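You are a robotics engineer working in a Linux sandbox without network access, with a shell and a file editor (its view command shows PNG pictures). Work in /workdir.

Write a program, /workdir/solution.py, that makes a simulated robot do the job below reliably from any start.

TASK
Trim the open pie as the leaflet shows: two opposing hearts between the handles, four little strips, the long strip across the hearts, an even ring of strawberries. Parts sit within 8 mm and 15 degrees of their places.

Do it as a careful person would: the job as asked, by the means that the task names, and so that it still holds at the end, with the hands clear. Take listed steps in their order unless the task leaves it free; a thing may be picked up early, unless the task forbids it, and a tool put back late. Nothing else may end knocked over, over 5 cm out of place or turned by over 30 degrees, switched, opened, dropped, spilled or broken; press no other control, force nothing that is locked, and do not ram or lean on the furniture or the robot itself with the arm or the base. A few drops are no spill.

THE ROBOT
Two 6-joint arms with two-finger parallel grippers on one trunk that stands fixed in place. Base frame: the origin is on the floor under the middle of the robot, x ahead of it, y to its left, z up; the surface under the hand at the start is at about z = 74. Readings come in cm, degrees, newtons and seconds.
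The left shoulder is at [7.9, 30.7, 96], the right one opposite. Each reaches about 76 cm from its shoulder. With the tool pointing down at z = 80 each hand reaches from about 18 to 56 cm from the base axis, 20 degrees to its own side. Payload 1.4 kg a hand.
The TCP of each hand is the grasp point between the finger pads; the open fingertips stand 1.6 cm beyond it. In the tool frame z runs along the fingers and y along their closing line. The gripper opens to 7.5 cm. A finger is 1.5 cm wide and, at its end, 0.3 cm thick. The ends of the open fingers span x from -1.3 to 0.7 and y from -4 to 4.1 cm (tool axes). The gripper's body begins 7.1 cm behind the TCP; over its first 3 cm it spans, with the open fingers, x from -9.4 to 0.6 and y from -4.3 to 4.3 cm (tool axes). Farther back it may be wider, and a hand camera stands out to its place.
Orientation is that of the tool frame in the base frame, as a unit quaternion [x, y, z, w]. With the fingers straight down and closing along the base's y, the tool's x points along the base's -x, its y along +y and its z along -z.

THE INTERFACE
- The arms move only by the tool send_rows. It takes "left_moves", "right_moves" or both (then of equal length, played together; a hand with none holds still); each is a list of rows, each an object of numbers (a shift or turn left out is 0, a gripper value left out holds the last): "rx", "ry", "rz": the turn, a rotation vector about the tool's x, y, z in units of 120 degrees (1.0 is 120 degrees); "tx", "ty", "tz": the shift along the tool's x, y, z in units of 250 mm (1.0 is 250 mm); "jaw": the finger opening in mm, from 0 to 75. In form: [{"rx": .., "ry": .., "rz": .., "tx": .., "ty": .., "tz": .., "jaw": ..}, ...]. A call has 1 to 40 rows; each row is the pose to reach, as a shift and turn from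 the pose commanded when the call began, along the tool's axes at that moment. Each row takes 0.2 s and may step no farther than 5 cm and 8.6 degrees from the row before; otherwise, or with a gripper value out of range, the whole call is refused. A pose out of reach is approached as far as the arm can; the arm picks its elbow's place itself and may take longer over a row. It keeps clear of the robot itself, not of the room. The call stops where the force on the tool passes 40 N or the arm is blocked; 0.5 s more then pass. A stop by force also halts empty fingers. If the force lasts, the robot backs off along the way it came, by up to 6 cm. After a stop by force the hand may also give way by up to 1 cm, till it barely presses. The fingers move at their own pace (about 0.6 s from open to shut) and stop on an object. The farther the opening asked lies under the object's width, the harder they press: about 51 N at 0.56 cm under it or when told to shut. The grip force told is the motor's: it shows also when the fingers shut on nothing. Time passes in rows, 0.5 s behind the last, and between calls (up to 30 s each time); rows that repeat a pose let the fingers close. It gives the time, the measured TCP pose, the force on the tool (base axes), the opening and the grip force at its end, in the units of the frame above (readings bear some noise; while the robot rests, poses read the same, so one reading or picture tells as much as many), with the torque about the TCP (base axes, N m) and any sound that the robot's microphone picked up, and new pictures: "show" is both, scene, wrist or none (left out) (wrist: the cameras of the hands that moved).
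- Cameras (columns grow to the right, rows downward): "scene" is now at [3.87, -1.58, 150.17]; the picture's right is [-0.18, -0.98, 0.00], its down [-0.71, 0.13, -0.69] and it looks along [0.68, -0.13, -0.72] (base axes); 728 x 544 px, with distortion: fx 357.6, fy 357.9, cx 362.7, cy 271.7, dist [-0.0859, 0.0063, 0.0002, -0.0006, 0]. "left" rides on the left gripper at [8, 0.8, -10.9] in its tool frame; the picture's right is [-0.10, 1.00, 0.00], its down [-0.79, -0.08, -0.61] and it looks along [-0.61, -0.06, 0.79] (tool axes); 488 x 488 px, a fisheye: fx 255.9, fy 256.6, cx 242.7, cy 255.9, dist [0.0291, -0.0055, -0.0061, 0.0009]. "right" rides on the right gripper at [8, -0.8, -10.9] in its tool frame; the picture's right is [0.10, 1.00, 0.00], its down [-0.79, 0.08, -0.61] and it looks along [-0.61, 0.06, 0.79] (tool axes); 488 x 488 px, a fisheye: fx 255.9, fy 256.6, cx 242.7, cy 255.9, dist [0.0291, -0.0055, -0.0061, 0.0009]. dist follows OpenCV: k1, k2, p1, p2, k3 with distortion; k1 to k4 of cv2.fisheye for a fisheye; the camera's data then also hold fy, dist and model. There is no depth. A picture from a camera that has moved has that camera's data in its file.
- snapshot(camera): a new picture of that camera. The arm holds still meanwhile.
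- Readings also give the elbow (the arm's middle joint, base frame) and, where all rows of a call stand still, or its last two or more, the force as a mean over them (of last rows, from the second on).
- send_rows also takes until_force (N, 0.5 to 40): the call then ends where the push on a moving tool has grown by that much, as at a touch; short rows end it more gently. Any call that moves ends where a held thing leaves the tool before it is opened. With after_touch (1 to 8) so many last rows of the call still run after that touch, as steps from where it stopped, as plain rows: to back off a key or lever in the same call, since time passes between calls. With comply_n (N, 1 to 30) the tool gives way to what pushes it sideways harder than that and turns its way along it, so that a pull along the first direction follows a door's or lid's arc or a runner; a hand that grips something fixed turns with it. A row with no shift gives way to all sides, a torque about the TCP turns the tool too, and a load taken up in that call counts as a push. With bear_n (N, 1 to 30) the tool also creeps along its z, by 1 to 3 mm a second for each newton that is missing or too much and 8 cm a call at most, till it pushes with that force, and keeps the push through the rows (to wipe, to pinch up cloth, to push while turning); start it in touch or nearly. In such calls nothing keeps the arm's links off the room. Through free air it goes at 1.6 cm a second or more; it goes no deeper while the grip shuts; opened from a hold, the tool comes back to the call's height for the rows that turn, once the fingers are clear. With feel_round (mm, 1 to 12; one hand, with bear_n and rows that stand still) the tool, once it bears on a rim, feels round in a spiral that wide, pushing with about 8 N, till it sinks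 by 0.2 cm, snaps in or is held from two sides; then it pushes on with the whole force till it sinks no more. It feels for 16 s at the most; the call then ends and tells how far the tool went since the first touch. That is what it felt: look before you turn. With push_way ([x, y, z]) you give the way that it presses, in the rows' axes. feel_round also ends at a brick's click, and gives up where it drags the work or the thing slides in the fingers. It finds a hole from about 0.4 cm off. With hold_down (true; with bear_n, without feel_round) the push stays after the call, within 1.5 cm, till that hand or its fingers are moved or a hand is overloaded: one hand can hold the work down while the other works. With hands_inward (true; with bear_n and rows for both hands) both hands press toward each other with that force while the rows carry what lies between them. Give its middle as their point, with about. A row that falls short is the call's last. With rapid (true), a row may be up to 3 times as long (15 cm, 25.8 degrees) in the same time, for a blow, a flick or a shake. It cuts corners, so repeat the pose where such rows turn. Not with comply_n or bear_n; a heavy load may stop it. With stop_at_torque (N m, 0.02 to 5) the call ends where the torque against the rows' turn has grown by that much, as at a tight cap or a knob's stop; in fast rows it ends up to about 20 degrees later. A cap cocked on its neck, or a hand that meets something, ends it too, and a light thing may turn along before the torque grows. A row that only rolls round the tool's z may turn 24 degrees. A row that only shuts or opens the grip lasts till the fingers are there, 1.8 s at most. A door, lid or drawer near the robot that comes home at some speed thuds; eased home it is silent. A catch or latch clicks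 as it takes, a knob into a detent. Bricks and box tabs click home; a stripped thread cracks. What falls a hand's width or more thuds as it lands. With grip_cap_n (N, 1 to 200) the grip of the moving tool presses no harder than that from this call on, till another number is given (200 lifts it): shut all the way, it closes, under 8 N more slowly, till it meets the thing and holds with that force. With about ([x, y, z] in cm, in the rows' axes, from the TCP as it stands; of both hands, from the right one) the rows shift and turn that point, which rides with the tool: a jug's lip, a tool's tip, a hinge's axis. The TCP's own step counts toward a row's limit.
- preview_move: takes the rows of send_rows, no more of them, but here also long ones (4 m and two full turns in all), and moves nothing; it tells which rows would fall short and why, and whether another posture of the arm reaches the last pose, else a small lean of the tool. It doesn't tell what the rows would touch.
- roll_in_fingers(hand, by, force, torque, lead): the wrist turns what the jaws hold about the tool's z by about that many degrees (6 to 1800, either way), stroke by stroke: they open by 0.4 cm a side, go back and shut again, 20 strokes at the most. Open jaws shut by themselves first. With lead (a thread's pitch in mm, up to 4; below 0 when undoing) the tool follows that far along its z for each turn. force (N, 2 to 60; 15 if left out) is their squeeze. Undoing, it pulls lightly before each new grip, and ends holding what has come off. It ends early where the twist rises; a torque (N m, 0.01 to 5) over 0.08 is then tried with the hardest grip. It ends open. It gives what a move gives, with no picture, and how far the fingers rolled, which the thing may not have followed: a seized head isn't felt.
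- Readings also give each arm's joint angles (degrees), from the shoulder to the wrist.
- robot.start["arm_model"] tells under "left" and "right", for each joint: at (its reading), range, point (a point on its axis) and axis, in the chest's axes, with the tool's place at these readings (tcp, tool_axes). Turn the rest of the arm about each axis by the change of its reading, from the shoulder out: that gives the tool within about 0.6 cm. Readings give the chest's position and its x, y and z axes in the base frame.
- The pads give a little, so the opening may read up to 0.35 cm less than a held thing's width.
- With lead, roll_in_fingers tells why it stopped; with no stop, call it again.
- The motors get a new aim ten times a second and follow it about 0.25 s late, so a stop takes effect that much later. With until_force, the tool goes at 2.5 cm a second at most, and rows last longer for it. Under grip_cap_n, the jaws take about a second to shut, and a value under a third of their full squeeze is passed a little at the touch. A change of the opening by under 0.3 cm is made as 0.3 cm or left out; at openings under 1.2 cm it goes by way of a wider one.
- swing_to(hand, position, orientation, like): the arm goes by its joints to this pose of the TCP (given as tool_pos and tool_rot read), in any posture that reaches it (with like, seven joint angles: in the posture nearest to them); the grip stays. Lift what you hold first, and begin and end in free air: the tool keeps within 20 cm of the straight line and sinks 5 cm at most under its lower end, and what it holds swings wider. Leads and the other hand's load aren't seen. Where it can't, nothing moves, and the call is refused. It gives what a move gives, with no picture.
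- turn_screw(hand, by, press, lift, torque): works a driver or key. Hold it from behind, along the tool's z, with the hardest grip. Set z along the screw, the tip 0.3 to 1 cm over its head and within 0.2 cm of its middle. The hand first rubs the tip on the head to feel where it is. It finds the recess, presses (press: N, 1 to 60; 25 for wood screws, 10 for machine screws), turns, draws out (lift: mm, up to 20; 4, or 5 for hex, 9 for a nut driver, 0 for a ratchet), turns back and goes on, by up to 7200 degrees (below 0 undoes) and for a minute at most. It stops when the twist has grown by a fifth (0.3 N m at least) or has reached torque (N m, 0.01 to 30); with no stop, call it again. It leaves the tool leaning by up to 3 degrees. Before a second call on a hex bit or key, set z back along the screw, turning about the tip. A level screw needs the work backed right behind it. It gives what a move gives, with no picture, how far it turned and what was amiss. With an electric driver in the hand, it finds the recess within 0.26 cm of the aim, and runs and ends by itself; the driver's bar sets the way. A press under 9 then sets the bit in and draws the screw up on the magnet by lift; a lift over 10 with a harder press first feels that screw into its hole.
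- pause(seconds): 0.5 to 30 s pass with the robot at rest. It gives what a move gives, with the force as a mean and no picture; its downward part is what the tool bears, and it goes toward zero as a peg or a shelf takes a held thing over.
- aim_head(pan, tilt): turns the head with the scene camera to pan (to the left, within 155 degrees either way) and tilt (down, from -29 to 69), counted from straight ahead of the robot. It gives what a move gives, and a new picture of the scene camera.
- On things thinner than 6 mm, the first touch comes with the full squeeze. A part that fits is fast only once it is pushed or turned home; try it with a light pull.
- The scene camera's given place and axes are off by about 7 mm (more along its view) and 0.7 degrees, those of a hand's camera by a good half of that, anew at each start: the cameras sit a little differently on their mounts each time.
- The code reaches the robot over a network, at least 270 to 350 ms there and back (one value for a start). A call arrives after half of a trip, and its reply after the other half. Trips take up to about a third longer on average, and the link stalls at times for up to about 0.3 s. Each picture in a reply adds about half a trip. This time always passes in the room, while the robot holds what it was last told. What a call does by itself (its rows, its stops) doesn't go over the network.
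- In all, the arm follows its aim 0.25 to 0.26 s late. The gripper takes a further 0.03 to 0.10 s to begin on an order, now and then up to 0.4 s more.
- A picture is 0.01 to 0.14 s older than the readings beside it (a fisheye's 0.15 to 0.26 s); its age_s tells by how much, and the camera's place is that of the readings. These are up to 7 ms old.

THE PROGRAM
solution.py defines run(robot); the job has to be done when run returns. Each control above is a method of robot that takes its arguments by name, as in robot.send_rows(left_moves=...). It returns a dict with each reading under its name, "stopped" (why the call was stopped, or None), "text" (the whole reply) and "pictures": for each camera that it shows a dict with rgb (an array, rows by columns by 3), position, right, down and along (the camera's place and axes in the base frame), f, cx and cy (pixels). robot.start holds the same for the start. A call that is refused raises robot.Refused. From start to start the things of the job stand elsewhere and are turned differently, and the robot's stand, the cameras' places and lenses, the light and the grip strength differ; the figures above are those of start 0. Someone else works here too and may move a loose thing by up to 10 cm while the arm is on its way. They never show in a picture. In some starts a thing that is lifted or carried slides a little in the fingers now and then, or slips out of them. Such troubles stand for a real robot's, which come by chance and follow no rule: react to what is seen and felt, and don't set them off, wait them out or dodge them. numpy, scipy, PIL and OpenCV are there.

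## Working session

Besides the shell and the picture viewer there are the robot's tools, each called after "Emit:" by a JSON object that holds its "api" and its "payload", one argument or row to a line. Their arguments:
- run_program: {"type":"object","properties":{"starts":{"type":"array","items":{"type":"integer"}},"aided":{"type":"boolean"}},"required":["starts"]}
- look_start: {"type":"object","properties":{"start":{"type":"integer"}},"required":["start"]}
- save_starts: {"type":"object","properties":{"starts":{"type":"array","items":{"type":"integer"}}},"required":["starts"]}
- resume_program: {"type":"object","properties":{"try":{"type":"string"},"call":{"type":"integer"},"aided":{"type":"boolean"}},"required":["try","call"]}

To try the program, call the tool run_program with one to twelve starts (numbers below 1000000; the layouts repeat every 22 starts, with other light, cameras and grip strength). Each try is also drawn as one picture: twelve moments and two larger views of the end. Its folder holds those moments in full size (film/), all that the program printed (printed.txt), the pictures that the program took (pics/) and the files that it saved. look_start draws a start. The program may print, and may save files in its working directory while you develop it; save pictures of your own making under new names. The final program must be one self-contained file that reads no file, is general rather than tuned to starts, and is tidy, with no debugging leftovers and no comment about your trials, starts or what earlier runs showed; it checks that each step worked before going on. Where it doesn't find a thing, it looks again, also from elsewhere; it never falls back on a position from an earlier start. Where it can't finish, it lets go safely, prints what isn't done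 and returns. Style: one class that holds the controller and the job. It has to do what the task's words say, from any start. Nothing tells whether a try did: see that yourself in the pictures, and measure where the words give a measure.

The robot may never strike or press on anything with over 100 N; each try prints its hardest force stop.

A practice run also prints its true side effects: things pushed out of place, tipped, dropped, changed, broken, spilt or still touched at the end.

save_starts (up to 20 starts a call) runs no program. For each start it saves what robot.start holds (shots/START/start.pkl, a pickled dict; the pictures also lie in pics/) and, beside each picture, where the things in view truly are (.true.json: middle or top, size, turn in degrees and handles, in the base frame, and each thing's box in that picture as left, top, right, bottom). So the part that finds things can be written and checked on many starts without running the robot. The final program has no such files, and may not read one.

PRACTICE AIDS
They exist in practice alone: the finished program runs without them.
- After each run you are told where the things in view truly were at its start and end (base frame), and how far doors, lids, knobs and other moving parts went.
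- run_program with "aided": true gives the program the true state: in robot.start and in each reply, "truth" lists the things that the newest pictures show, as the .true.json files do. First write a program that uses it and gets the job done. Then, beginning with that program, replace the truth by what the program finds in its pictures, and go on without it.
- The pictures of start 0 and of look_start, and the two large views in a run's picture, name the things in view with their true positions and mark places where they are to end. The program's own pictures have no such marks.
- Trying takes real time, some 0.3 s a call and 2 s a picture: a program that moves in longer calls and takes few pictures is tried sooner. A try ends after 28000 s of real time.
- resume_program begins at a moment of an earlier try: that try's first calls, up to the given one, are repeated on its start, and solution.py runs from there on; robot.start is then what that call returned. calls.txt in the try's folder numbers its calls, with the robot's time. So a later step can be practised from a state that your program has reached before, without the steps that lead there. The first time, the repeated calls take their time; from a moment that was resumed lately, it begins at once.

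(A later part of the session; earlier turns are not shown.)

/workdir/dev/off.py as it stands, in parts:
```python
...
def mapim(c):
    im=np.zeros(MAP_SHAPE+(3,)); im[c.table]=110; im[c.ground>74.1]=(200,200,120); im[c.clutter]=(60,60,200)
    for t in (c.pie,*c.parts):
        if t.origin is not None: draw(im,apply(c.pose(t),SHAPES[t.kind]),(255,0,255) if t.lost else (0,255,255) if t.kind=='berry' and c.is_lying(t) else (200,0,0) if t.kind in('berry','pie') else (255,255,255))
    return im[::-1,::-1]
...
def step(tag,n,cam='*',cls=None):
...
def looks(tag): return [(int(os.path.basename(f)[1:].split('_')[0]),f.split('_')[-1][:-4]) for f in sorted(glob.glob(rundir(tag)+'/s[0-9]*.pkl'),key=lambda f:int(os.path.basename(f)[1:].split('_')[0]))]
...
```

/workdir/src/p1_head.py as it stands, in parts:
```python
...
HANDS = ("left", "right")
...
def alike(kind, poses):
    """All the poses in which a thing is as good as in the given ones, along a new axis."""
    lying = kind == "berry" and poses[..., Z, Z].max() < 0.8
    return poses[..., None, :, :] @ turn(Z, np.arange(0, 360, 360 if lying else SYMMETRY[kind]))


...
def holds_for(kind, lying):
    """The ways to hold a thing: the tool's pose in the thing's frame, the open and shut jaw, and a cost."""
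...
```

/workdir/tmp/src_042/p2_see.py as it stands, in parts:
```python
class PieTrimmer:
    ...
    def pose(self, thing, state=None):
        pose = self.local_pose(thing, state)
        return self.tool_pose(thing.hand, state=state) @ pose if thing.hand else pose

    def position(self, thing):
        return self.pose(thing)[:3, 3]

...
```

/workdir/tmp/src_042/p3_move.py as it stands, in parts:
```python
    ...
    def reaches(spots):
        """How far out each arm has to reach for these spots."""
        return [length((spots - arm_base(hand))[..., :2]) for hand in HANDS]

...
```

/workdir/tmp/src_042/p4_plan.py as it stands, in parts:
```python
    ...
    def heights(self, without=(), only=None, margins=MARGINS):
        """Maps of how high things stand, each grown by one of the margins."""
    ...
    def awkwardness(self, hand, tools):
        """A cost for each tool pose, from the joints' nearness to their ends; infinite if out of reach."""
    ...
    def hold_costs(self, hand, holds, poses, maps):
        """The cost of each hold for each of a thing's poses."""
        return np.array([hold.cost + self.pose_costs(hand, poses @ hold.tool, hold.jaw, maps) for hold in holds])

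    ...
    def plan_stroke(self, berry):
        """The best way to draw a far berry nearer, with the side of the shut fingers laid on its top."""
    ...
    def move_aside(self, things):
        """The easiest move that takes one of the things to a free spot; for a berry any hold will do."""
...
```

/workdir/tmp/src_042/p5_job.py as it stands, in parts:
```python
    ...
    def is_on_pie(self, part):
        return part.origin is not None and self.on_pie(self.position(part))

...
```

```bash
cd /workdir; cat src/p1_head.py
```

```text
"""Trim the pie: two hearts, four little strips, the long strip, then a ring of strawberries.

A pie that is out of easy reach is slid nearer by its handles, and slid back when it is trimmed.
The arms' readings are some degrees off, so one Kalman filter holds the errors of both arms and
of all cameras together with the poses of the things. It is fed with the things' outlines in every
picture. Lengths are in cm, angles in degrees, poses are 4 x 4 matrices in the base frame.
"""
import contextlib

import cv2
import numpy as np
from scipy import ndimage
from scipy.spatial.transform import Rotation

X, Y, Z = 0, 1, 2
HANDS = ("left", "right")
SIDE = {"left": 1, "right": -1}

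# Heights in the room.
TABLE, BOARD, FILLING, CRUST, HANDLE, CLUTTER = 74.0, 74.8, 78.3, 79.3, 78.05, 90.0
PASTRY_THICKNESS, BOARD_SIZE = 0.8, np.array([24.0, 18.0])
LYING_TILT, RIGHTING_LEAN = 106.0, 20.0

# The arm. Joints: swivel, shoulder, elbow, wrist pitch, wrist yaw, roll.
ARM_BASE, SHOULDER, UPPER_ARM, FOREARM, WRIST = (6.0, 30.0, 96.02), 2.02, 26.39, 25.2, 7.42
WRIST_TO_TCP, ELBOW_KINK, STRAIGHTEST = np.array([4.39, 0.0, 16.6]), 13.72, 7.0
JOINT_LOW = np.array([-140.0, -85.0, 6.0, -71.0, -85.0, -115.0])
JOINT_HIGH = np.array([140.0, 115.0, 155.0, 99.0, 85.0, 115.0])
JOINT_COMFORT = np.array([10.0, 10.0, 45.0, 12.0, 20.0, 15.0])
FRICTION_LAG, BACKLASH = np.array([0.27, 0.8, 0.4, 0.27, 0.35, 0.32]), 0.18
STIFFNESS = np.array([1.35, 1.35, 1.35, 0.25, 0.17, 0.12])  # N m per degree
PLATFORM_EDGE, PLATFORM_ROOM = np.array([11.0, 82.0]), 8.0  # the robot's own front edge (x, z)
PARKED = np.array([62.0, 0.0, 88.0, 90.0, 0.0, 0.0])
ROW_KEYS, ROW_UNITS = ("tx", "ty", "tz", "rx", "ry", "rz"), np.array([25.0] * 3 + [120.0] * 3)
HEAD_AIMS = ((-10.0, 55.0), (-35.0, 50.0), (15.0, 55.0))
SLIDE_FORCE, HOVER, HOOK_GAP, RELAY_COST = 10.5, 5.0, 1.0, 3.0
# Where the shut fingers touch a handle to pull (-1) and to push (1) the pie: nearer to their tips, and deeper.
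HOOK_TOUCH = {-1: np.array([[0.7, 0.0, -0.2], [0.7, 0.0, -0.7]]), 1: np.array([[-1.2, 0.0, 0.8], [-1.4, 0.0, 0.6]])}
FAR = 69.5  # from this far out a standing berry is drawn nearer before it is taken
GAP, WIDER = 0.68, 0.61  # how much wider than a thing the fingers open, and more where there is room
JAW_STEP, NARROW = 0.3, 1.152  # the fingers' shortest move, and the opening under which they move by way of a wider one

# An arm's part of the filter's state, and how far each entry may be off at first.
OFFSET, LOCAL, STAND, MOUNT, SLACK = slice(0, 6), slice(6, 12), slice(12, 18), slice(18, 24), 24
LOCAL_SPREAD = np.array([0.1, 0.12, 0.12, 0.2, 0.25, 0.15])
ARM_SPREAD = np.r_[[2.2] * 6, LOCAL_SPREAD, 1, 1, 1, 0.7, 1, 0.3, [0.35] * 3, [0.45] * 3, 0.08]
HEAD_SPREAD = np.array([0.7, 0.7, 1.2, 0.7, 0.7, 0.7])
SEATED, SLID = (0.15, 0.06, 0.12, 1.0, 2.0, 1.5), (0.6, 0.1, 0.6, 4.0, 15.0, 4.0)  # a part in the fingers
RIDING = (0.06, 0.06, 0.03, 0.3, 0.3, 1.0)  # a part on the pie when that has moved

# The map of the table.
CELL, MAP_CORNER, MAP_SHAPE = 0.25, np.array([0.0, -105.0]), (440, 720)
MARGINS, LEAST_MARGINS = (0.25, 0.75, 1.5), (0.25, 0.75, 1.0)


def shift(by):
    by = np.asarray(by, float)
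    pose = np.tile(np.eye(4), by.shape[:-1] + (1, 1))
    pose[..., :3, 3] = by
    return pose


def turn(axis, angle):
    angle = np.radians(angle)
    pose = np.tile(np.eye(4), np.shape(angle) + (1, 1))
    a, b = (axis + 1) % 3, (axis + 2) % 3
    pose[..., a, a] = pose[..., b, b] = np.cos(angle)
    pose[..., b, a], pose[..., a, b] = np.sin(angle), -np.sin(angle)
    return pose


def rigid(six):
    """The pose for a shift and a rotation vector."""
    six = np.asarray(six, float)
    pose = shift(six[..., :3])
    pose[..., :3, :3] = Rotation.from_rotvec(six[..., 3:], degrees=True).as_matrix()
    return pose


def unrigid(pose):
    vector = Rotation.from_matrix(pose[..., :3, :3]).as_rotvec(degrees=True)
    return np.concatenate([pose[..., :3, 3], vector], -1)


def inverse(pose):
    return np.linalg.inv(pose)


def apply(pose, points):
    return points @ np.swapaxes(pose[..., :3, :3], -1, -2) + pose[..., None, :3, 3]


def length(vectors):
    return np.linalg.norm(vectors, axis=-1)


def unit(vectors):
    return vectors / (length(vectors)[..., None] + 1e-12)


def bearing(vectors):
    return np.degrees(np.arctan2(vectors[..., Y], vectors[..., X]))


def combinations(*values):
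    return [grid.ravel() for grid in np.meshgrid(*values, indexing="ij")]


def disc(radius):
    return cv2.getStructuringElement(cv2.MORPH_ELLIPSE, (2 * int(round(radius)) + 1,) * 2)


def fill_hull(image, pixels, value, rim=0):
    hull = cv2.convexHull(np.clip(np.round(pixels), -9999, 9999).astype(np.int32))
    cv2.fillConvexPoly(image, hull, value)
    if rim:
        cv2.polylines(image, [hull], True, value, 2 * rim)


def cells(points):
    """The map's (row, column) for points of the room."""
    index = np.round((np.asarray(points)[..., :2] - MAP_CORNER) / CELL).astype(int)
    return np.clip(index[..., 0], 0, MAP_SHAPE[0] - 1), np.clip(index[..., 1], 0, MAP_SHAPE[1] - 1)


def draw(image, points, value):
    fill_hull(image, (points[:, 1::-1] - MAP_CORNER[::-1]) / CELL, value)


def hand_turn(heading, tilt, roll=0.0):
    """Fingers down, then tipped forward along a heading, then rolled."""
    return turn(Z, heading) @ turn(Y, 180.0 - np.asarray(tilt)) @ turn(Z, roll)


def arm_base(hand):
    return np.array(ARM_BASE) * [1, SIDE[hand], 1]


def forward(q):
    """The tool's pose relative to the arm's base."""
    pose = turn(Z, q[..., 0]) @ shift([SHOULDER, 0, 0])
    for joint, link in ((1, UPPER_ARM), (2, FOREARM), (3, WRIST)):
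        pose = pose @ turn(Y, q[..., joint]) @ shift([0, 0, link])
    return pose @ turn(X, q[..., 4]) @ turn(Z, q[..., 5]) @ shift(WRIST_TO_TCP)


def backward(pose):
    """The joints for a pose relative to the arm's base; beyond its reach the arm is at its straightest."""
    wrist = pose[..., :3, 3] - pose[..., :3, :3] @ WRIST_TO_TCP
    swivel = bearing(wrist)
    rest = turn(Z, -swivel) @ pose
    pitch = np.arctan2(rest[..., 0, 2], rest[..., 2, 2]) % (2 * np.pi)
    yaw = -np.arcsin(np.clip(rest[..., 1, 2], -1, 1))
    roll = np.arctan2(rest[..., 1, 0], rest[..., 1, 1])
    out = length(wrist[..., :2]) - SHOULDER - WRIST * np.sin(pitch)
    up = wrist[..., Z] - WRIST * np.cos(pitch)
    cosine = (out ** 2 + up ** 2 - UPPER_ARM ** 2 - FOREARM ** 2) / (2 * UPPER_ARM * FOREARM)
    elbow = np.maximum(np.arccos(np.clip(cosine, -1, 1)), np.radians(STRAIGHTEST))
    lift = np.arctan2(out, up) - np.arctan2(FOREARM * np.sin(elbow), UPPER_ARM + FOREARM * np.cos(elbow))
    return np.degrees(np.stack([np.radians(swivel), lift, elbow, pitch - lift - elbow, yaw, roll], -1))


def prism(outline, low, high):
    return np.vstack([np.c_[outline, np.full(len(outline), z)] for z in (low, high)])


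def slab(long, wide):
    return prism(np.array([[1, 1], [-1, 1], [-1, -1], [1, -1]]) * [long / 2, wide / 2], -0.4, 0.4)


def circle(radius, count=24):
    angle = np.arange(count) * 2 * np.pi / count
    return np.c_[radius * np.cos(angle), radius * np.sin(angle)]


def revolved(profile, count=24):
    return np.vstack([np.c_[circle(radius, count), np.full(count, z)] for z, radius in profile])


def heart_shape():
    angle = np.radians(np.linspace(-47, 90, 10))
    lobe = np.c_[1.2 + 1.3 * np.cos(angle), 0.8 + 1.3 * np.sin(angle)]
    return prism(np.vstack([lobe, lobe * [-1, 1], [[0, -2.1]]]), -0.4, 0.4)


def loft(sections, gap):
    """Points on the sides of a body given by its sections (z, x from, x to, y from, y to)."""
    sections, points = np.array(sections, float), []
    for z in np.linspace(sections[0, 0], sections[-1, 0], int(np.ptp(sections[:, 0]) / gap) + 2):
        x0, x1, y0, y1 = (np.interp(z, sections[:, 0], sections[:, k]) for k in range(1, 5))
        xs, ys = (np.linspace(a, b, int((b - a) / gap) + 2) for a, b in ((x0, x1), (y0, y1)))
        points += [(x, y, z) for x in xs for y in ys if x in (x0, x1) or y in (y0, y1)]
    return np.array(points)


# Shapes about their middles (the pie: about its foot, handles along x).
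SHAPES = {
    "heart": heart_shape(),
    "little strip": slab(3.6, 1.4),
    "long strip": slab(11.6, 1.1),
    "berry": revolved([(-1.7, 1.03), (-1.3, 1.28), (-0.6, 1.36), (0.65, 1.07), (1.3, 0.68), (1.7, 0.28)]),
    "pie": revolved([(0.0, 11.0), (4.2, 13.15), (4.9, 13.0), (5.3, 12.3)], 36),
}
HALF_HANDLE = np.array([[12.5, 3.55], [14.9, 2.95], [15.5, 2.6], [15.8, 1.9]])
HANDLE_SHAPE = prism(np.vstack([HALF_HANDLE, HALF_HANDLE * [1, -1]]), HANDLE - TABLE - 0.45, HANDLE - TABLE)
HANDLE_SHAPES = (HANDLE_SHAPE, HANDLE_SHAPE * [-1, 1, 1])
CRUST_RINGS = np.array([np.c_[circle(radius + crimp * np.sin(np.arange(96) * np.pi / 2), 96), np.full(96, z)]
                        for radius, crimp, z in ((11.04, 0.135, 4.2), (11.03, 0.07, 4.7), (11.63, 0.0, 5.3))])

# The hand in the tool frame; a finger's y counts outward from its pad.
FINGER_END = loft([(-1.4, -3.4, 0.7, 0, 1.08), (1.6, -0.4, 0.7, 0, 0.3)], 0.7)
FINGER_ROOT = loft([(-5.6, -10.5, 0.7, 0, 2.7), (-3.8, -6.0, 0.7, 0, 2.1), (-1.4, -3.4, 0.7, 0, 1.3)], 1.8)
PALM = loft([(-9.5, -10.5, 0.7, -4.6, 4.6), (-5.6, -10.5, 0.7, -4.6, 4.6)], 2.4)
MOTOR = loft([(-15.0, -7.5, -1.4, -3.1, 3.1), (-9.5, -7.5, -1.4, -3.1, 3.1)], 4.0)
CAMERA_BOX = np.array([(x, y, z) for y in (-1.2, 0.0, 1.2)
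                       for x, z in ((9.2, -10.3), (10.7, -12.2), (7.3, -11.8), (8.8, -13.7))])
HAND_CORNERS = np.array([[10.0, 0.0, -12.0], [-10.5, 4.6, -7.5], [-10.5, -4.6, -7.5]])

# The leaflet: what goes where on the pie (along the handles, across them, turn), in its order.
DESIGN = (
    [("heart", -2.9, 0.0, 0.0), ("heart", 2.9, 0.0, 180.0)]
    + [("little strip", 2.75 * u, 4.87 * v, -29.0 * u * v) for u in (-1, 1) for v in (-1, 1)]
    + [("long strip", 0.0, 0.0, 0.0)]
    + [("berry", u, v, 0.0) for u, v in circle(9.0, 10)]
)
AIMED_MISS, LAST_LEEWAY = (0.5, 8.5), 1.5  # in cm and degrees; with the leeway still within what is asked
RING = [index for index, (kind, *_) in enumerate(DESIGN) if kind == "berry"]
SYMMETRY = {"heart": 360.0, "little strip": 180.0, "long strip": 180.0, "berry": 15.0, "pie": 180.0}

# Where pastry can be pinched: x, y, the hand's heading, the width between the pads, and a cost.
PINCHES = {
    "heart": [(-0.64 * side, 0.2, 43.0 * side + about, 4.3, 0.0) for side in (1, -1) for about in (0, 180)]
    + [(0.0, 0.8, heading, 5.0, 0.5) for heading in (90, 270)],
    "little strip": [(0.0, 0.0, 0.0, 1.4, 0.7), (0.0, 0.0, 90.0, 3.6, 0.0)],
    "long strip": [(0.0, 0.0, 0.0, 1.1, 0.0)],
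}
# Where a berry can be pinched: height on its axis, how far along the fingers, the width, and a cost.
BERRY_PINCHES = ((-0.6, 1.0, 2.79, 0.0), (-0.2, 1.15, 2.78, 0.6), (0.2, 1.4, 2.76, 1.5))


class Record:
    def __init__(self, **fields):
        self.__dict__.update(fields)


class Trouble(Exception):
    """A step could not be done."""


def fingers(shape, jaw):
    return [(shape + [0, jaw / 2, 0]) * [1, side, 1] for side in (1, -1)]


def hand_points(jaw):
    """Points on the fingers' ends, and on the rest of the hand."""
    return np.vstack(fingers(FINGER_END, jaw)), np.vstack([*fingers(FINGER_ROOT, jaw), PALM, MOTOR, CAMERA_BOX])


def clearance(points, heights):
    return np.min(points[..., Z] - heights[cells(points)], -1)


def raised(pose, by):
    return shift([0.0, 0.0, by]) @ pose


def backed(tool, by):
    """A tool pose drawn back: straight up, but along the fingers too where one of them is above the other."""
    slant = 8.0 * np.maximum(abs(tool[..., Z, Y, None]) - 0.1, 0.0)
    return shift(by * unit([0.0, 0.0, 1.0] - slant * tool[..., :3, Z])) @ tool


def alike(kind, poses):
    """All the poses in which a thing is as good as in the given ones, along a new axis."""
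    lying = kind == "berry" and poses[..., Z, Z].max() < 0.8
    return poses[..., None, :, :] @ turn(Z, np.arange(0, 360, 360 if lying else SYMMETRY[kind]))


def resting_pose(kind, spot, floor, yaw, lean=0.0):
    """The pose of a thing that touches the floor under a spot, leaning over toward its yaw."""
    height = -apply(turn(Y, lean), SHAPES[kind])[:, Z].min()
    return shift([spot[X], spot[Y], floor + height]) @ turn(Z, yaw) @ turn(Y, lean)


def holds_for(kind, lying):
    """The ways to hold a thing: the tool's pose in the thing's frame, the open and shut jaw, and a cost."""
    ways = []
    for tilt in np.arange(-38, 72, 4):
        for x, y, heading, width, cost in PINCHES.get(kind, ()):
            tool = shift([x, y, 0.0]) @ hand_turn(heading, tilt) @ shift([-0.2, 0.0, -1.3])
            ways.append((raised(tool, -0.11 - apply(tool, FINGER_END * [1, 0, 1])[:, Z].min()), width, cost))
        for height, depth, width, cost in BERRY_PINCHES[:(2 if lying else 3) * (kind == "berry")]:
            rolls = (0, -22, 22) if tilt > 52 else (0,)
            turns = [(turn(Y, -LYING_TILT * lying) @ hand_turn(heading, tilt, roll), abs(roll) / 20)
                     for roll in rolls for heading in (0, 180)[:1 + lying]]
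            ways += [(shift([0.0, 0.0, height]) @ pose @ shift([-0.15, 0.0, -depth]), width, cost + more)
                     for pose, more in turns]
    return [Record(tool=tool, width=width, jaw=width + GAP, cost=cost) for tool, width, cost in ways]


def rough_holds(lying):
    """Holds on a berry from any side, also with the hand rolled over to reach far. It may turn in these."""
    level, holds = turn(Y, LYING_TILT * lying), []
    shape, belly = apply(level, SHAPES["berry"]), apply(level, np.array([[0.0, 0.0, -0.3]]))[0]
    slants = [(tilt + abs(roll) / 3, roll) for roll in np.r_[-45:-15:5, 20:50:5] for tilt in (42, 44, 46, 48)]
    for heading in np.arange(0, 360 if lying else 1, 15):
        for tilt, roll in slants + [(tilt, 0) for tilt in range(-20, 60, 12)]:
            tool = shift(belly) @ hand_turn(heading, tilt, roll) @ shift([-0.15, 0.0, -1.25])
            across = apply(inverse(tool), shape)[:, Y]
            tool, width = tool @ shift([0.0, (across.min() + across.max()) / 2, 0.0]), np.ptp(across)
            jaw = width + GAP + 0.3 * (roll == 0)
            lift = max(shape[:, Z].min() + 0.03 - apply(tool, hand_points(jaw)[0])[:, Z].min(), 0.0)
            upward = tool[Z, :3] * [1, 0, 1]
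            holds.append(Record(tool=inverse(level) @ tool @ shift(lift * upward / (upward @ upward)),
                                width=width + 0.07, jaw=jaw, cost=3.0 * lift + (roll / 25) ** 2 + 2 * (width - 2.7)))
    return holds


def project(lens, points):
    """Pixels for points in the camera's frame."""
    k = lens["dist"]
    if lens["model"] == "fisheye":
        radius = length(points[:, :2]) + 1e-9
        angle = np.minimum(np.arctan2(radius, points[:, Z]), 1.6)
        flat = points[:, :2] * (angle * np.polyval([*k[3::-1], 1], angle ** 2) / radius)[:, None]
    else:
        x, y = np.clip(points[:, :2] / np.maximum(points[:, 2:], 1e-3), -1.6, 1.6).T
        square = x * x + y * y
        gain = np.polyval([k[4], k[1], k[0], 1], square)
        flat = np.c_[x * gain + 2 * k[2] * x * y + k[3] * (square + 2 * x * x),
                     y * gain + 2 * k[3] * x * y + k[2] * (square + 2 * y * y)]
    return flat * [lens["f"], lens["fy"]] + [lens["cx"], lens["cy"]]


def rays(lens, pixels):
    """Unit rays in the camera's frame for pixels."""
    k = np.asarray(lens["dist"], float)
    flat = (np.asarray(pixels, float) - [lens["cx"], lens["cy"]]) / [lens["f"], lens["fy"]]
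    if lens["model"] != "fisheye":
        return unit(np.c_[cv2.undistortPoints(flat[:, None], np.eye(3), k)[:, 0], np.ones(len(flat))])
    angle = radius = length(flat)
    for _ in range(5):
        angle = radius / np.polyval([*k[3::-1], 1], np.minimum(angle, 1.6) ** 2)
    return np.c_[unit(flat) * np.sin(angle)[:, None], np.cos(angle)]


def sample(image, pixels, outside=0.0):
    pixels = pixels.astype(np.float32).reshape(len(pixels), -1, 2)
    return cv2.remap(image, pixels[..., 0], pixels[..., 1], cv2.INTER_LINEAR, borderValue=outside)


def outline(shape, eye, count):
    """Points along a convex shape's outline as seen from eye, and the outward normals there."""
    sight = shape - eye
    along = unit(sight.mean(0))
    across = unit(np.cross(along, [0.31, 0.83, 0.47]))
    flat = np.c_[sight @ across, sight @ np.cross(along, across)] / np.maximum(sight @ along, 1e-3)[:, None]
    ring = cv2.convexHull(flat.astype(np.float32), returnPoints=False).ravel()
    ring = np.r_[ring, ring[0]]
    run = np.r_[0, np.cumsum(length(np.diff(flat[ring], axis=0)))]
    at = (np.arange(count) + 0.5) * run[-1] / count
    points = np.stack([np.interp(at, run, shape[ring, k]) for k in range(3)], -1)
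    edge = np.searchsorted(run, at)
    normals = unit(np.cross(shape[ring[edge]] - shape[ring[edge - 1]], points - eye))
    return points, normals * np.sign(np.sum(normals * (points - shape.mean(0)), 1))[:, None]


def filling_outline(eye):
    """Where the filling ends in a picture: at the crust's foot, or behind its shoulder or its crest."""
    normals = unit(np.cross(np.cross(CRUST_RINGS, [0, 0, 1.0]), CRUST_RINGS - eye))
    normals *= np.sign(np.sum(normals[..., :2] * CRUST_RINGS[..., :2], -1))[..., None]
    at = np.digitize(-normals[1, :, Z], [0.0, 0.7]), np.arange(CRUST_RINGS.shape[1])
    return CRUST_RINGS[at], normals[at]


def handles_outline(eye):
    """The handles' outlines as far as they show beside the crust."""
    points, normals = np.concatenate([outline(handle, eye, 48) for handle in HANDLE_SHAPES], 1)
    at_crust = points + (eye - points) * ((5.0 - points[:, Z]) / (eye[Z] - points[:, Z]))[:, None]
    shown = (length(points[:, :2]) > 14.2) & (length(at_crust[:, :2]) > 13.4)
    return points[shown], normals[shown]


def patches_of(mask, radius):
    """The sizeable patches of a mask on the map in which a disc of this radius can move, the largest first."""
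    labels, _ = ndimage.label(cv2.morphologyEx(mask.astype(np.uint8), cv2.MORPH_OPEN, disc(radius / CELL)))
    areas = np.bincount(labels.ravel())[1:] * CELL ** 2
    return [labels == 1 + k for k in np.argsort(-areas) if areas[k] > 70.0]


def find_board(field):
    """The corners of the board whose rim shows best in a field that is laid over the map."""
    slopes = np.array(np.gradient(cv2.GaussianBlur(field, (0, 0), 1.0)))
    slopes /= np.maximum(np.hypot(*slopes), 0.25)

    def match(yaw):
        board, corners = np.zeros((131, 131), np.float32), cv2.boxPoints(((65, 65), tuple(BOARD_SIZE / CELL), yaw))
        fill_hull(board, corners, 1)
        score = sum(cv2.filter2D(slope, -1, rim) for slope, rim in zip(slopes, np.gradient(board)))
        return score.max(), corners - 65 + np.unravel_index(np.argmax(score), score.shape)[::-1]

    return max(map(match, np.arange(0.0, 180.0, 3.0)), key=lambda found: found[0])[1]


def find_edges(fields, pixels, normals, reach):
    """How far along each normal a field steps down, and whether one does. The first field that does counts."""
    steps = np.arange(-np.ceil(reach) - 3, np.ceil(reach) + 3.1, 0.5)
    lines, steps = pixels[:, None] + steps[:, None] * normals[:, None], steps[1:-1]
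    offsets, found = np.zeros(len(pixels)), np.zeros(len(pixels), bool)
    for field in fields:
        drop = -8 * ndimage.gaussian_filter1d(sample(field, lines), 2.0, axis=1, order=1, mode="nearest")
        before, here, after = drop[:, :-2], drop[:, 1:-1], drop[:, 2:]
        peak = (here >= before) & (here > after) & (here > 0.35) & (abs(steps) <= reach)
        best = np.argmax(peak * np.minimum(here, 1.0) * np.exp(-(steps / reach) ** 2), 1)
        at = np.arange(len(best)), best
        fine = 0.25 * (before[at] - after[at]) / np.minimum(before[at] - 2 * here[at] + after[at], -1e-6)
        offsets, found = np.where(found, offsets, steps[best] + np.clip(fine, -0.3, 0.3)), found | peak[at]
    return offsets, found
```

View /workdir/runs/042_start65/film.png

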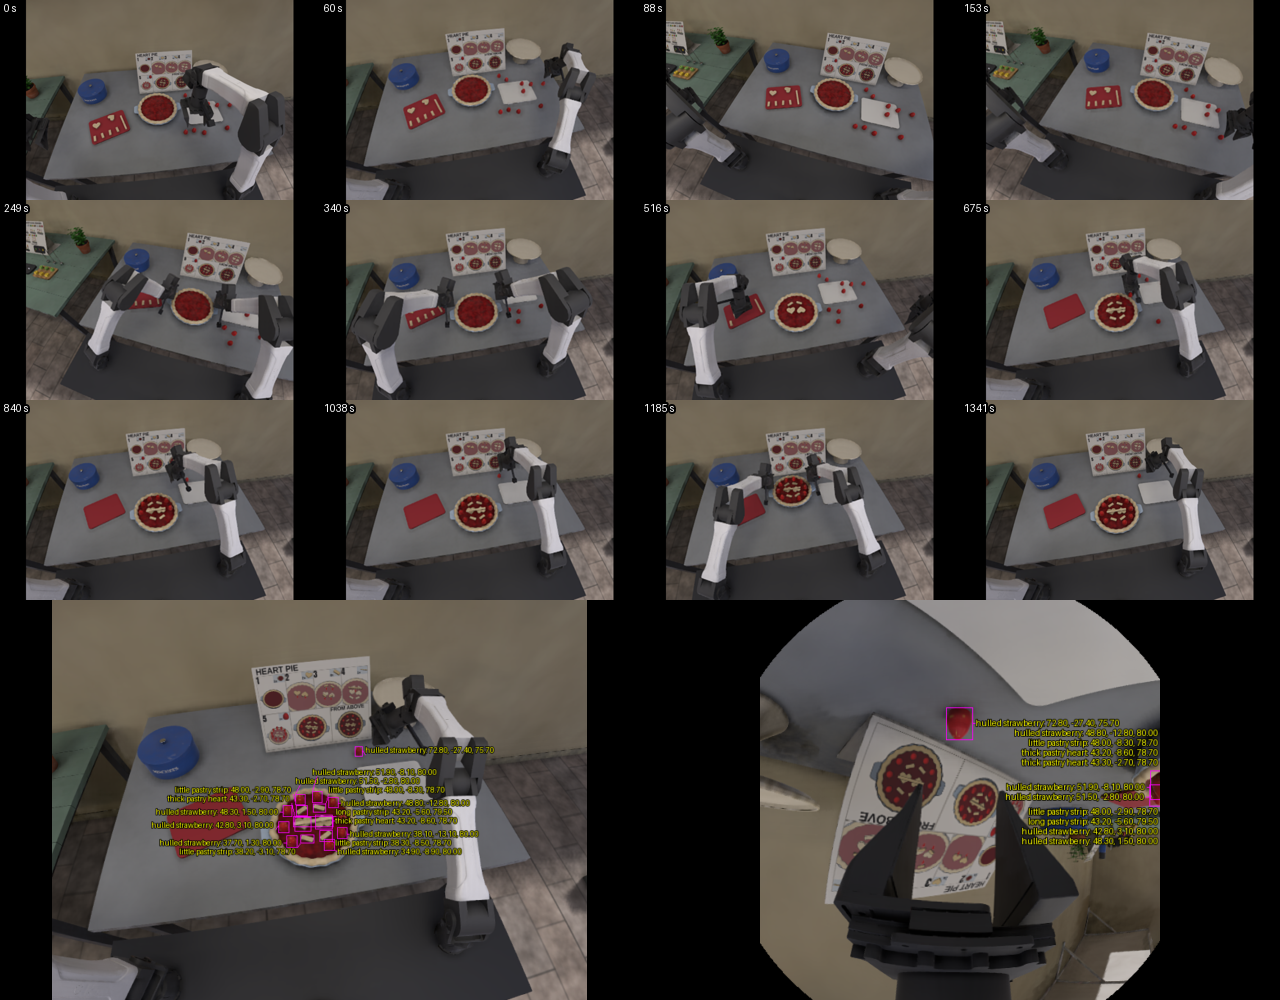

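```bash
cd /workdir; cat > tmp/d65.py <<'E'
import sys; sys.path.insert(0,'/workdir/dev')
from off import *
L=[l for l in looks('042_start65') if 376<=l[0]<=381]; print(L)
c,v=step('042_start65',L[-1][0],L[-1][1])
b=[p for p in c.parts if p.kind=='berry' and not c.is_on_pie(p)][0]
print(c.position(b),b.setbacks,b.lost,c.reaches(c.position(b)))
maps=c.heights(without=[b])
holds=holds_for('berry',False); starts=alike('berry',c.pose(b))
for hand in HANDS:
    tools=np.array([starts@h.tool for h in holds])
    a=c.awkwardness(hand,tools); t=c.hold_costs(hand,holds,starts,maps)
    print(hand,np.isfinite(a).sum(),np.isfinite(t).sum())
print('stroke',c.plan_stroke(b)); print('aside',c.move_aside([b]))
im=mapim(c); cv2.imwrite('tmp/m65.png',cv2.resize(im,None,fx=1.6,fy=1.6,interpolation=0)[:,:,::-1])
E
python tmp/d65.py
```

```text
[(378, 'right'), (379, 'right'), (380, 'right'), (381, 'right')]
[ 73.24 -28.57  75.71] 0 False [np.float64(89.1717079127551), np.float64(67.25746113355062)]
left 0 0
right 358 0
stroke None
aside None[ WARN:0@0.845] global loadsave.cpp:1063 imwrite_ Unsupported depth image for selected encoder is fallbacked to CV_8U.
```

```bash
cd /workdir; cat src/p2_see.py
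```

```text
class PieTrimmer:
    def __init__(self, robot):
        self.robot, self.reading = robot, robot.start
        self.state, self.spread = np.zeros(0), np.zeros((0, 0))
        self.head = self.allot(HEAD_SPREAD)
        self.arms = {hand: self.new_arm(hand) for hand in HANDS}
        self.pie = self.new_thing("pie")
        self.parts = [self.new_thing(kind) for kind, *_ in DESIGN]
        self.tint, self.looks, self.home = {}, 0, None
        self.ground = np.full(MAP_SHAPE, TABLE, np.float32)
        self.table, self.clutter = np.ones(MAP_SHAPE, bool), np.zeros(MAP_SHAPE, bool)
        self.reserved = np.zeros(MAP_SHAPE, bool)

    # ---- What is known: the filter's state ----

    def allot(self, spread):
        slots = np.arange(len(spread)) + len(self.state)
        self.state = np.r_[self.state, np.zeros(len(spread))]
        self.spread = np.pad(self.spread, (0, len(spread)))
        self.spread[slots, slots] = np.square(spread)
        return slots

    def new_arm(self, hand):
        q = self.joints(hand)
        mount = inverse(shift(arm_base(hand)) @ forward(q)) @ self.told_pose(self.reading["pictures"][hand])
        arm = Record(slots=self.allot(ARM_SPREAD), mount=mount, last_look=q, lean=0.0, command=q, in_step=False,
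                     lag=FRICTION_LAG.copy(), sag=np.zeros(6), parked=False, held=None)
        self.state[arm.slots[SLACK]] = BACKLASH
        return arm

    def new_thing(self, kind):
        return Record(kind=kind, slots=self.allot(np.zeros(6)), origin=None, hand=None, seen=-1, lost=True,
                      sought=False, place=None, setbacks=0, doubts=0)

    def joints(self, hand):
        angles, side = self.reading[hand + "_joint angles"], SIDE[hand]
        return np.array([-side * angles[0], angles[1], angles[3] - ELBOW_KINK, angles[4] + ELBOW_KINK,
                         -side * (angles[5] - 90), -side * angles[6]])

    def jaw(self, hand):
        return self.reading[hand + "_gripper_width"]

    def arm_errors(self, hand, state):
        """Where the arm's base truly is, and by how much its joints truly differ from their readings."""
        arm = self.arms[hand]
        errors = state[..., arm.slots]
        offset = errors[..., OFFSET] + errors[..., LOCAL]
        offset[..., 0] -= errors[..., SLACK] * arm.lean
        return shift(arm_base(hand)) @ rigid(errors[..., STAND]), offset

    def tool_pose(self, hand, q=None, state=None):
        base, offset = self.arm_errors(hand, self.state if state is None else state)
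        return base @ forward((self.joints(hand) if q is None else q) + offset)

    def joints_for(self, hand, pose):
        base, offset = self.arm_errors(hand, self.state)
        return backward(inverse(base) @ pose) - offset

    @staticmethod
    def told_pose(picture):
        pose = shift(picture["position"])
        left, _, right = np.linalg.svd(np.transpose([picture[axis] for axis in ("right", "down", "along")]))
        pose[:3, :3] = left @ right
        return pose

    def camera_pose(self, view, state=None):
        state = self.state if state is None else state
        if view.camera == "scene":
            return self.told_pose(view.lens) @ rigid(state[..., self.head])
        arm = self.arms[view.camera]
        return self.tool_pose(view.camera, state=state) @ arm.mount @ rigid(state[..., arm.slots[MOUNT]])

    def local_pose(self, thing, state=None):
        """A thing's pose in the room, or in the hand that holds it."""
        if thing.kind == "fingers":
            return thing.origin
        error = rigid((self.state if state is None else state)[..., thing.slots])
        pose = error @ thing.origin
        pose[..., :3, 3] = error[..., :3, 3] + thing.origin[:3, 3]
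        return pose

    def pose(self, thing, state=None):
        pose = self.local_pose(thing, state)
        return self.tool_pose(thing.hand, state=state) @ pose if thing.hand else pose

    def position(self, thing):
        return self.pose(thing)[:3, 3]

    def corners(self, thing):
        return apply(self.pose(thing), SHAPES[thing.kind])

    def suppose(self, thing, pose, spread, hand=None):
        """Forget where the thing was, and take it to be about here."""
        thing.origin, thing.hand = pose, hand
        self.state[thing.slots] = self.spread[thing.slots] = self.spread[:, thing.slots] = 0
        self.spread[thing.slots, thing.slots] = np.square(spread)

    def suppose_resting(self, thing, spot, yaw, lying=False, spread=(1.5, 30.0)):
        floor, doubt = self.floor_under(thing, spot)
        pose = resting_pose(thing.kind, spot, floor, yaw, LYING_TILT * lying)
        rock = 0.02 if thing is self.pie else 0.3 + 10 * doubt
        spin = 0.0 if thing.kind == "berry" and not lying else spread[1]
        self.suppose(thing, pose, [spread[0], spread[0], doubt, rock, rock, spin])

    def floor_under(self, thing, spot):
        """The height of what a thing at this spot rests on, and how sure that is."""
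        if thing is self.pie:
            return TABLE, 0.02
        if self.on_pie(spot):
            under = [other for other in self.resting() if other is not thing and other.kind == "heart"
                     and thing.kind == "long strip" and length(self.position(other)[:2] - spot[:2]) < 5]
            return FILLING + PASTRY_THICKNESS * bool(under), 0.08
        around = self.ground[cells(spot[:2] + circle(1.5, 8))]
        if np.ptp(around) == 0:
            return float(around[0]), 0.04
        return (TABLE + BOARD) / 2, 0.4

    def on_pie(self, spot):
        return self.pie.origin is not None and length(spot[:2] - self.position(self.pie)[:2]) < 12.0

    def resting(self):
        return [part for part in self.parts if part.origin is not None and not part.hand]

    def is_lying(self, thing):
        return thing.kind == "berry" and self.pose(thing)[Z, Z] < 0.8

    def yaw(self, thing, pose=None):
        pose = self.pose(thing) if pose is None else pose
        return bearing(pose[:3, Z] if thing.kind == "berry" and pose[Z, Z] < 0.8 else pose[:3, X])

    # ---- Seeing ----

    def make_view(self, camera, picture):
        """Turn a picture into colour fields, and mark what the hand itself hides."""
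        view = Record(camera=camera, lens=picture)
        image = cv2.GaussianBlur(np.asarray(picture["rgb"], np.float32), (0, 0), 0.8)
        view.hidden = np.ones(image.shape[:2], np.uint8)
        view.hidden[4:-4, 4:-4] = 0
        if camera != "scene":
            rows, columns = np.indices(view.hidden.shape)
            view.hidden[np.hypot(columns - picture["cx"], rows - picture["cy"]) > 1.08 * picture["f"]] = 1
        if camera not in self.tint:
            pixels = self.pixels(view, np.c_[(*combinations(np.arange(28, 76), np.arange(-70, 40)),
                                              np.full(48 * 110, TABLE))])
            colours = sample(image, pixels)[:, 0]
            grey = colours[(colours.min(1) > 50) & (np.ptp(colours, axis=1) < 0.22 * colours.max(1))]
            self.tint[camera] = np.median(grey / grey.mean(1, keepdims=True), 0) if len(grey) else np.ones(3)
        view.image = image / self.tint[camera].astype(np.float32)
        red, green, blue = np.moveaxis(view.image, -1, 0)
        redness = (red - green) / (red + green + 8)
        cream = np.clip(((green - blue) / (green + blue + 30) - 0.2 * np.maximum(redness, 0)) / 0.085, 0, 1)
        depth = np.maximum((red - blue) / (red + blue + 8), 0.45)
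        ripe = 1.15 * np.log(np.maximum(red - green, 17) + 10) + 2.35 * depth - 4.85
        view.fields = {
            "red": np.clip(redness / 0.45, 0, 1),
            "ripe": cv2.morphologyEx(ripe, cv2.MORPH_CLOSE, disc(2)),  # tells a berry from the filling
            "filling": np.clip((redness - 0.12) / 0.4, 0, 1),
            "cream": cream,
            "pale": np.clip((0.38 - redness) / 0.3, 0, 1),
            "blue": np.clip((blue - red) / (blue + red + 20) / 0.065, 0, 1),
            "dark": -np.log(red + 12) / 0.7,
        }
        return view

    def pixels(self, view, points):
        return project(view.lens, apply(inverse(self.camera_pose(view)), points))

    def hide_hand(self, view):
        jaw, tool = self.jaw(view.camera), self.tool_pose(view.camera)
        for solid in (*fingers(FINGER_END, jaw), *fingers(FINGER_ROOT, jaw), PALM, MOTOR):
            fill_hull(view.hidden, self.pixels(view, apply(tool, solid)), 1, rim=3)

    def silhouettes(self, view, things, rim):
        mask = np.zeros_like(view.hidden)
        into_camera = inverse(self.camera_pose(view))
        for thing in things:
            points = apply(into_camera @ self.pose(thing), SHAPES[thing.kind])
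            if unit(points.mean(0))[Z] > 0.1:
                fill_hull(mask, project(view.lens, points), 1, rim)
        return mask

    def crust_mask(self, view):
        mask, pie = self.silhouettes(view, [self.pie], 1), self.pose(self.pie)
        filling = filling_outline((inverse(pie) @ self.camera_pose(view))[:3, 3])[0] * [0.97, 0.97, 1]
        fill_hull(mask, self.pixels(view, apply(pie, filling)), 0)
        return mask

    def edges_of(self, view, thing, eye):
        """The outlines of a thing that can be followed: points, normals, colour fields and model error."""
        if thing.kind == "pie":
            return [(*filling_outline(eye), ["filling"], 0.08), (*handles_outline(eye), ["blue"], 0.06)]
        if thing.kind == "fingers":
            pairs = [outline(finger, eye, 70) for finger in fingers(FINGER_END, self.jaw(view.camera))]
            return [(points[points[:, Z] > -0.5], normals[points[:, Z] > -0.5], ["dark"], 0.03)
                    for points, normals in pairs]
        points, normals = outline(self.arms[thing.hand].held.shape if thing.hand else SHAPES[thing.kind], eye, 40)
        real = (thing.kind != "heart") | (abs(points[:, X]) > 0.9) | (points[:, Y] < 0)
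        if thing.kind == "berry":
            return [(points, normals, *((["ripe"], 0.12) if self.is_on_pie(thing) else (["red", "ripe"], 0.035)))]
        return [(points[real], normals[real], ["pale", "cream"], 0.035)]

    def fit(self, view, thing):
        """Pull a thing's outline onto the edges in a view. Gives the filter's update and how well it fits."""
        camera_slots = self.head if view.camera == "scene" else self.arms[view.camera].slots
        slots = thing.slots if thing.hand and thing.kind != "fingers" else np.r_[camera_slots, thing.slots]
        prior = self.spread[np.ix_(slots, slots)]
        nudges = np.zeros((len(slots) + 1, len(self.state)))
        nudges[np.arange(len(slots)) + 1, slots] = 1e-3
        others = [other for other in self.parts if other is not thing and not other.lost]
        covered = self.silhouettes(view, others, 2) | view.hidden
        if thing.kind in PINCHES and not self.pie.lost:
            covered |= self.crust_mask(view)
        behind_pie = covered | self.silhouettes(view, [self.pie] * (thing is not self.pie and not self.pie.lost), 2)
        change, reach, focal = np.zeros(len(slots)), None, view.lens["f"]
        result = Record(shown=0.0, misfit=1.0, surprise=0.0, gain=None)
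        for rounds_left in range(12, 0, -1):
            states = self.state + nudges
            states[:, slots] += change
            poses = self.pose(thing, states)
            relative = inverse(self.camera_pose(view, states)) @ poses
            if unit(relative[0, :3, 3])[Z] < 0.2:
                return result
            found, total, shown = [], 0, 0
            for points, normals, fields, error in self.edges_of(view, thing, inverse(relative[0])[:3, 3]):
                if not len(points):
                    continue
                seen_at = apply(relative, points)
                normals = normals @ relative[0, :3, :3].T
                pixels = project(view.lens, seen_at[0])
                across = unit(project(view.lens, seen_at[0] + 0.01 * normals) - pixels)
                scale = focal / length(seen_at[0])
                slope = 1e3 * np.einsum("nkj,kj->kn", seen_at[1:] - seen_at[0], normals) * scale[:, None]
                if reach is None:
                    reach = np.clip(2 + 2.5 * np.sqrt(np.sum(slope @ prior * slope, 1).mean()), 4, 70)
                offset, good = find_edges([view.fields[name] for name in fields], pixels, across, reach)
                low = apply(poses[0], points)[:, Z] < FILLING - 0.5
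                free = [np.where(low, sample(behind_pie, at, 1)[:, 0], sample(covered, at, 1)[:, 0]) == 0
                        for at in (pixels, pixels + offset[:, None] * across)]
                total, shown = total + len(points), shown + free[0].sum()
                miss = np.sum(rays(view.lens, pixels + offset[:, None] * across) * normals, 1) * focal
                found.append(np.c_[miss, np.hypot(0.3, error * scale), slope][good & free[0] & free[1]])
            found = np.vstack(found)
            result.shown = shown / total
            if len(found) < 8:
                return Record(shown=result.shown, misfit=1.0, surprise=0.0, gain=None)
            miss, noise, slope = found[:, 0], found[:, 1], found[:, 2:]
            weight = 1 / (1 + (miss / np.maximum(reach / 2, 2 * noise)) ** 2) ** 2 / noise ** 2
            weight *= min(1.0, (30 if thing is self.pie else 12) / shown)
            weights = np.diag(weight) - np.outer(weight, weight) / (weight.sum() + 4.0)
            information = slope.T @ weights @ slope
            solver = np.linalg.inv(np.eye(len(slots)) + information @ prior)
            gain = solver @ slope.T @ weights @ (miss + slope @ change)
            step, change = slope @ (prior @ gain - change), prior @ gain
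            if reach <= 3 and (abs(step).max() < 0.3 or rounds_left == 1):
                break
            reach = max(3.0, min(0.65 * reach, 3.0 * 1.6 ** (rounds_left - 3)))
        miss = miss - step
        miss -= np.clip(np.median(miss), -1, 1)
        result.misfit = (np.minimum((miss / (3 * noise)) ** 2, 1).sum() + shown - len(miss)) / shown
        result.surprise, result.slots = gain @ prior @ gain, slots
        result.gain, result.shrink = gain, solver @ information
        return result

    def accept(self, thing, fit):
        link = self.spread[:, fit.slots]
        self.state += link @ fit.gain
        self.spread -= link @ fit.shrink @ link.T
        self.spread = (self.spread + self.spread.T) / 2
        thing.seen, thing.lost, thing.sought, thing.doubts = self.looks, False, False, 0

    def try_guess(self, view, thing, guess):
        self.suppose_resting(thing, *guess, spread=(2.0, 12.0) if thing is self.pie else (0.6, 25.0))
        return self.fit(view, thing)

    def best_guess(self, view, thing, spot):
        """The resting pose (spot, yaw, lying) near a spot in which a thing fits a view best, and its misfit."""
        if thing.kind == "berry":
            in_ring = self.on_pie(spot) and any(length(self.goals(index)[0, :2, 3] - spot[:2]) < 0.9 for index in RING)
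            guesses = [(spot, 0.0, False)] + [(spot, yaw, True) for yaw in range(0, 360, 45) if not in_ring]
        else:
            count = {"heart": 10, "little strip": 5, "long strip": 12, "pie": 12}[thing.kind]
            guesses = [(spot, yaw, False) for yaw in np.arange(count) * SYMMETRY[thing.kind] / count]
        before, scores = (self.state.copy(), self.spread.copy(), thing.origin), []
        for guess in guesses:
            fit = self.try_guess(view, thing, guess)
            scores.append(fit.misfit + 0.04 * guess[2] + (fit.shown < 0.45))
        self.state, self.spread, thing.origin = before
        return Record(guess=guesses[np.argmin(scores)], misfit=min(scores))

    def adopt(self, view, thing, guess):
        before = None if thing.origin is None else self.pose(thing)
        fit = self.try_guess(view, thing, guess)
        if fit.gain is not None:
            self.accept(thing, fit)
        if thing is self.pie and before is not None:
            self.take_along(before)

    def take_along(self, before):
        """The pie has moved from this pose, and with it all that lies on it: the parts now share its error."""
        after = min(alike("pie", self.pose(self.pie)), key=lambda pose: -pose[:3, X] @ before[:3, X])
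        self.pie.origin = self.pie.origin @ inverse(self.pose(self.pie)) @ after
        for part in self.resting():
            if length(self.position(part)[:2] - before[:2, 3]) < 12.0:
                self.suppose(part, after @ inverse(before) @ self.pose(part), RIDING)
                lever, link = np.radians(self.position(part) - after[:3, 3]), np.eye(6)
                link[:3, 3:] = np.cross(np.eye(3), lever).T
                self.spread[part.slots] += link @ self.spread[self.pie.slots]
                self.spread[:, part.slots] += self.spread[:, self.pie.slots] @ link.T

    def follow(self, view, thing):
        """Check a thing at the place where it is believed to be. A part on the pie is given one more chance."""
        fit = self.fit(view, thing)
        good = fit.shown > 0.3 and fit.misfit < 0.45 and fit.surprise < 25
        eye = self.camera_pose(view)[:3, 3]
        distance = length(self.position(thing) - eye)
        near = distance < 36 and (eye[Z] - FILLING > 0.42 * distance or not self.is_on_pie(thing))
        settled = thing is not self.pie and self.is_on_pie(thing) and not thing.lost
        clear = near or view.camera == "scene" and not (settled and thing.kind == "berry")
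        gone = clear and fit.shown > 0.6 and (fit.misfit > 0.6 or fit.surprise > 25)
        thing.doubts += gone
        vague = not good or thing.kind == "berry" and fit.misfit > 0.12
        if near and thing is not self.pie and fit.shown > 0.6 and (thing.doubts > 1 if settled else vague):
            best = self.best_guess(view, thing, self.position(thing))
            if best.misfit < (0.6 * fit.misfit if good else 0.3) and not self.is_taken(thing, best.guess[0]):
                return self.adopt(view, thing, best.guess)
        if good:
            self.accept(thing, fit)
        elif gone and thing.doubts > settled:
            thing.lost = True

    def follow_held(self, view, hand):
        """See how the thing sits in the fingers; it may have slid."""
        held = self.arms[hand].held
        for spread, misfit in ((SEATED, 0.25), (SLID, 0.3)):
            self.suppose(held.thing, held.seat, spread, hand)
            fit = self.fit(view, held.thing)
            if fit.misfit < misfit and fit.surprise < 12:
                self.accept(held.thing, fit)
                held.seat = self.local_pose(held.thing) if spread is SLID else held.seat
                return
        self.suppose(held.thing, held.seat, SEATED, hand)

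    def is_taken(self, thing, spot):
        return any(other is not thing and other.kind == thing.kind and not other.lost
                   and length(self.position(other)[:2] - spot[:2]) < 1.5 for other in self.resting())

    def candidates(self, view, kind):
        """Spots where a patch of the kind's colour and size shows that no known thing accounts for."""
        known = [thing for thing in self.parts if not thing.lost and kind != "pie"]
        mask = view.fields["red" if kind in ("berry", "pie") else "cream"] > 0.55
        if kind == "berry" and not self.pie.lost:
            filling = mask & (self.silhouettes(view, [self.pie], 2) > 0)
            fallen = any(part.lost and part.origin is not None and part.kind == kind for part in self.parts)
            level = np.median(view.fields["ripe"][filling]) + 0.6 if fallen and filling.any() else np.inf
            mask &= ~filling | (view.fields["ripe"] > level)
        mask &= (view.hidden == 0) & (self.silhouettes(view, known, 2) == 0)
        mask = cv2.morphologyEx(mask.astype(np.uint8), cv2.MORPH_OPEN, disc(1))
        mask = cv2.morphologyEx(mask, cv2.MORPH_CLOSE, disc(1))
        count, labels, stats, middles = cv2.connectedComponentsWithStats(mask)
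        least, most = {"heart": (7, 26), "little strip": (2, 9), "long strip": (6, 22),
                       "berry": (2.5, 24), "pie": (100, 480)}[kind]
        camera, spots = self.camera_pose(view), []
        for label in np.flatnonzero(stats[1:, cv2.CC_STAT_AREA] > 15) + 1:
            pixels = middles[label][None]
            if kind == "berry":
                depth = ndimage.gaussian_filter(ndimage.distance_transform_edt(labels == label), 1.0)
                tops = (depth == ndimage.maximum_filter(depth, 5)) & (depth > 0.7 * depth.max())
                pixels = np.argwhere(tops)[:4, ::-1]
            for ray in rays(view.lens, pixels) @ camera[:3, :3].T:
                if ray[Z] > -0.2:
                    continue
                upper, lower = (camera[:3, 3] + ray * (height - camera[Z, 3]) / ray[Z]
                                for height in (FILLING + 0.4, BOARD + (0.9 if kind == "berry" else 0.4)))
                spot = upper if kind == "pie" or self.on_pie(upper) else lower
                area = stats[label, cv2.CC_STAT_AREA] * (length(spot - camera[:3, 3]) / view.lens["f"]) ** 2
                by_table = self.table[cells(spot[:2] + circle(8.0))].any() and not self.clutter[cells(spot)]
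                if least < area < most and by_table and min(self.reaches(spot)) < 81:
                    spots.append(spot)
        return spots

    def discover(self, view, kind):
        """Give the lost things of a kind the unexplained patches that fit best."""
        lost = [thing for thing in (self.pie, *self.parts) if thing.kind == kind and thing.lost and not thing.hand]
        finds = [self.best_guess(view, lost[0], spot) for spot in (self.candidates(view, kind) if lost else [])]
        for find in sorted(finds, key=lambda find: find.misfit):
            spot = find.guess[0]
            lost.sort(key=lambda thing: 15 if thing.origin is None else length(self.position(thing) - spot))
            if lost and find.misfit < 0.35 and not self.is_taken(lost[0], spot):
                self.adopt(view, lost.pop(0), find.guess)

    def study(self, view):
        """Bring everything that is known up to date with a view."""
        self.looks += 1
        if view.camera != "scene":
            arm, q = self.arms[view.camera], self.joints(view.camera)
            kept, slots = 0.93 * np.exp(-length(q - arm.last_look) / 50), arm.slots[LOCAL]
            arm.last_look = q
            self.state[slots] *= kept
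            self.spread[slots] *= kept
            self.spread[:, slots] *= kept
            self.spread[slots, slots] += (1 - kept ** 2) * LOCAL_SPREAD ** 2
            if not arm.held:
                tips = Record(kind="fingers", slots=np.zeros(0, int), origin=np.eye(4), hand=view.camera)
                fit = self.fit(view, tips)
                if fit.misfit < 0.4:
                    self.accept(tips, fit)
            self.hide_hand(view)
            if arm.held:
                self.follow_held(view, view.camera)
        # The crust's crimps repeat, and the handles that settle the pie's turn show best from the head.
        if self.pie.origin is not None and not (self.pie.lost and view.camera == "scene"):
            self.follow(view, self.pie)
        if view.camera == "scene" or self.pie.sought:
            self.discover(view, "pie")
        middle = self.camera_pose(view)[:3, 3]
        for thing in sorted(self.resting(), key=lambda part: length(self.position(part) - middle)):
            self.follow(view, thing)
        for kind in ("long strip", "heart", "little strip", "berry"):
            self.discover(view, kind)

    def map_table(self, view):
        """Map the table's top, the two boards on it, and whatever else stands there."""
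        rows, columns = np.indices(MAP_SHAPE).reshape(2, -1)
        points = np.c_[np.c_[rows, columns] * CELL + MAP_CORNER, np.full(len(rows), BOARD)]
        pixels = self.pixels(view, points).reshape(MAP_SHAPE + (2,))
        image = np.log(cv2.GaussianBlur(view.image, (0, 0), 1.2) + 10)
        rough = np.hypot(cv2.Sobel(image, -1, 1, 0), cv2.Sobel(image, -1, 0, 1)).max(2) / 8
        plain = (rough < 0.022) & (np.ptp(image, axis=2) < 0.17) & (view.hidden == 0)
        bare = patches_of(sample(plain.astype(np.uint8), pixels), 1.5)
        brightness, (rows, columns) = sample(image[..., 1], pixels), np.nonzero(bare[0])
        accounted = np.any([patch for patch in bare if np.median(brightness[patch] - brightness[bare[0]].mean()) > -0.45
                            and rows.mean() <= np.nonzero(patch)[0].mean()
                            and columns.min() - 10 / CELL < np.nonzero(patch)[1].mean() < columns.max() + 10 / CELL],
                           0).astype(np.uint8)
        table, filling = np.zeros_like(accounted), patches_of(sample(view.fields["red"], pixels) > 0.6, 3.0)[0]
        fill_hull(table, np.argwhere(accounted)[:, ::-1], 1)
        fill_hull(accounted, np.argwhere(filling)[:, ::-1], 1, rim=int(6 / CELL))
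        self.table, self.ground[:] = table > 0, TABLE
        for field in (image.min(2) / 0.2, view.fields["red"] / 0.4):
            corners = find_board(sample(field, pixels))
            fill_hull(self.ground, corners, BOARD)
            fill_hull(accounted, corners, 1, rim=int(3 / CELL))
        unknown = (self.table & (accounted == 0)).astype(np.uint8)
        self.clutter = cv2.morphologyEx(unknown, cv2.MORPH_OPEN, disc(5.5 / CELL)) > 0
```

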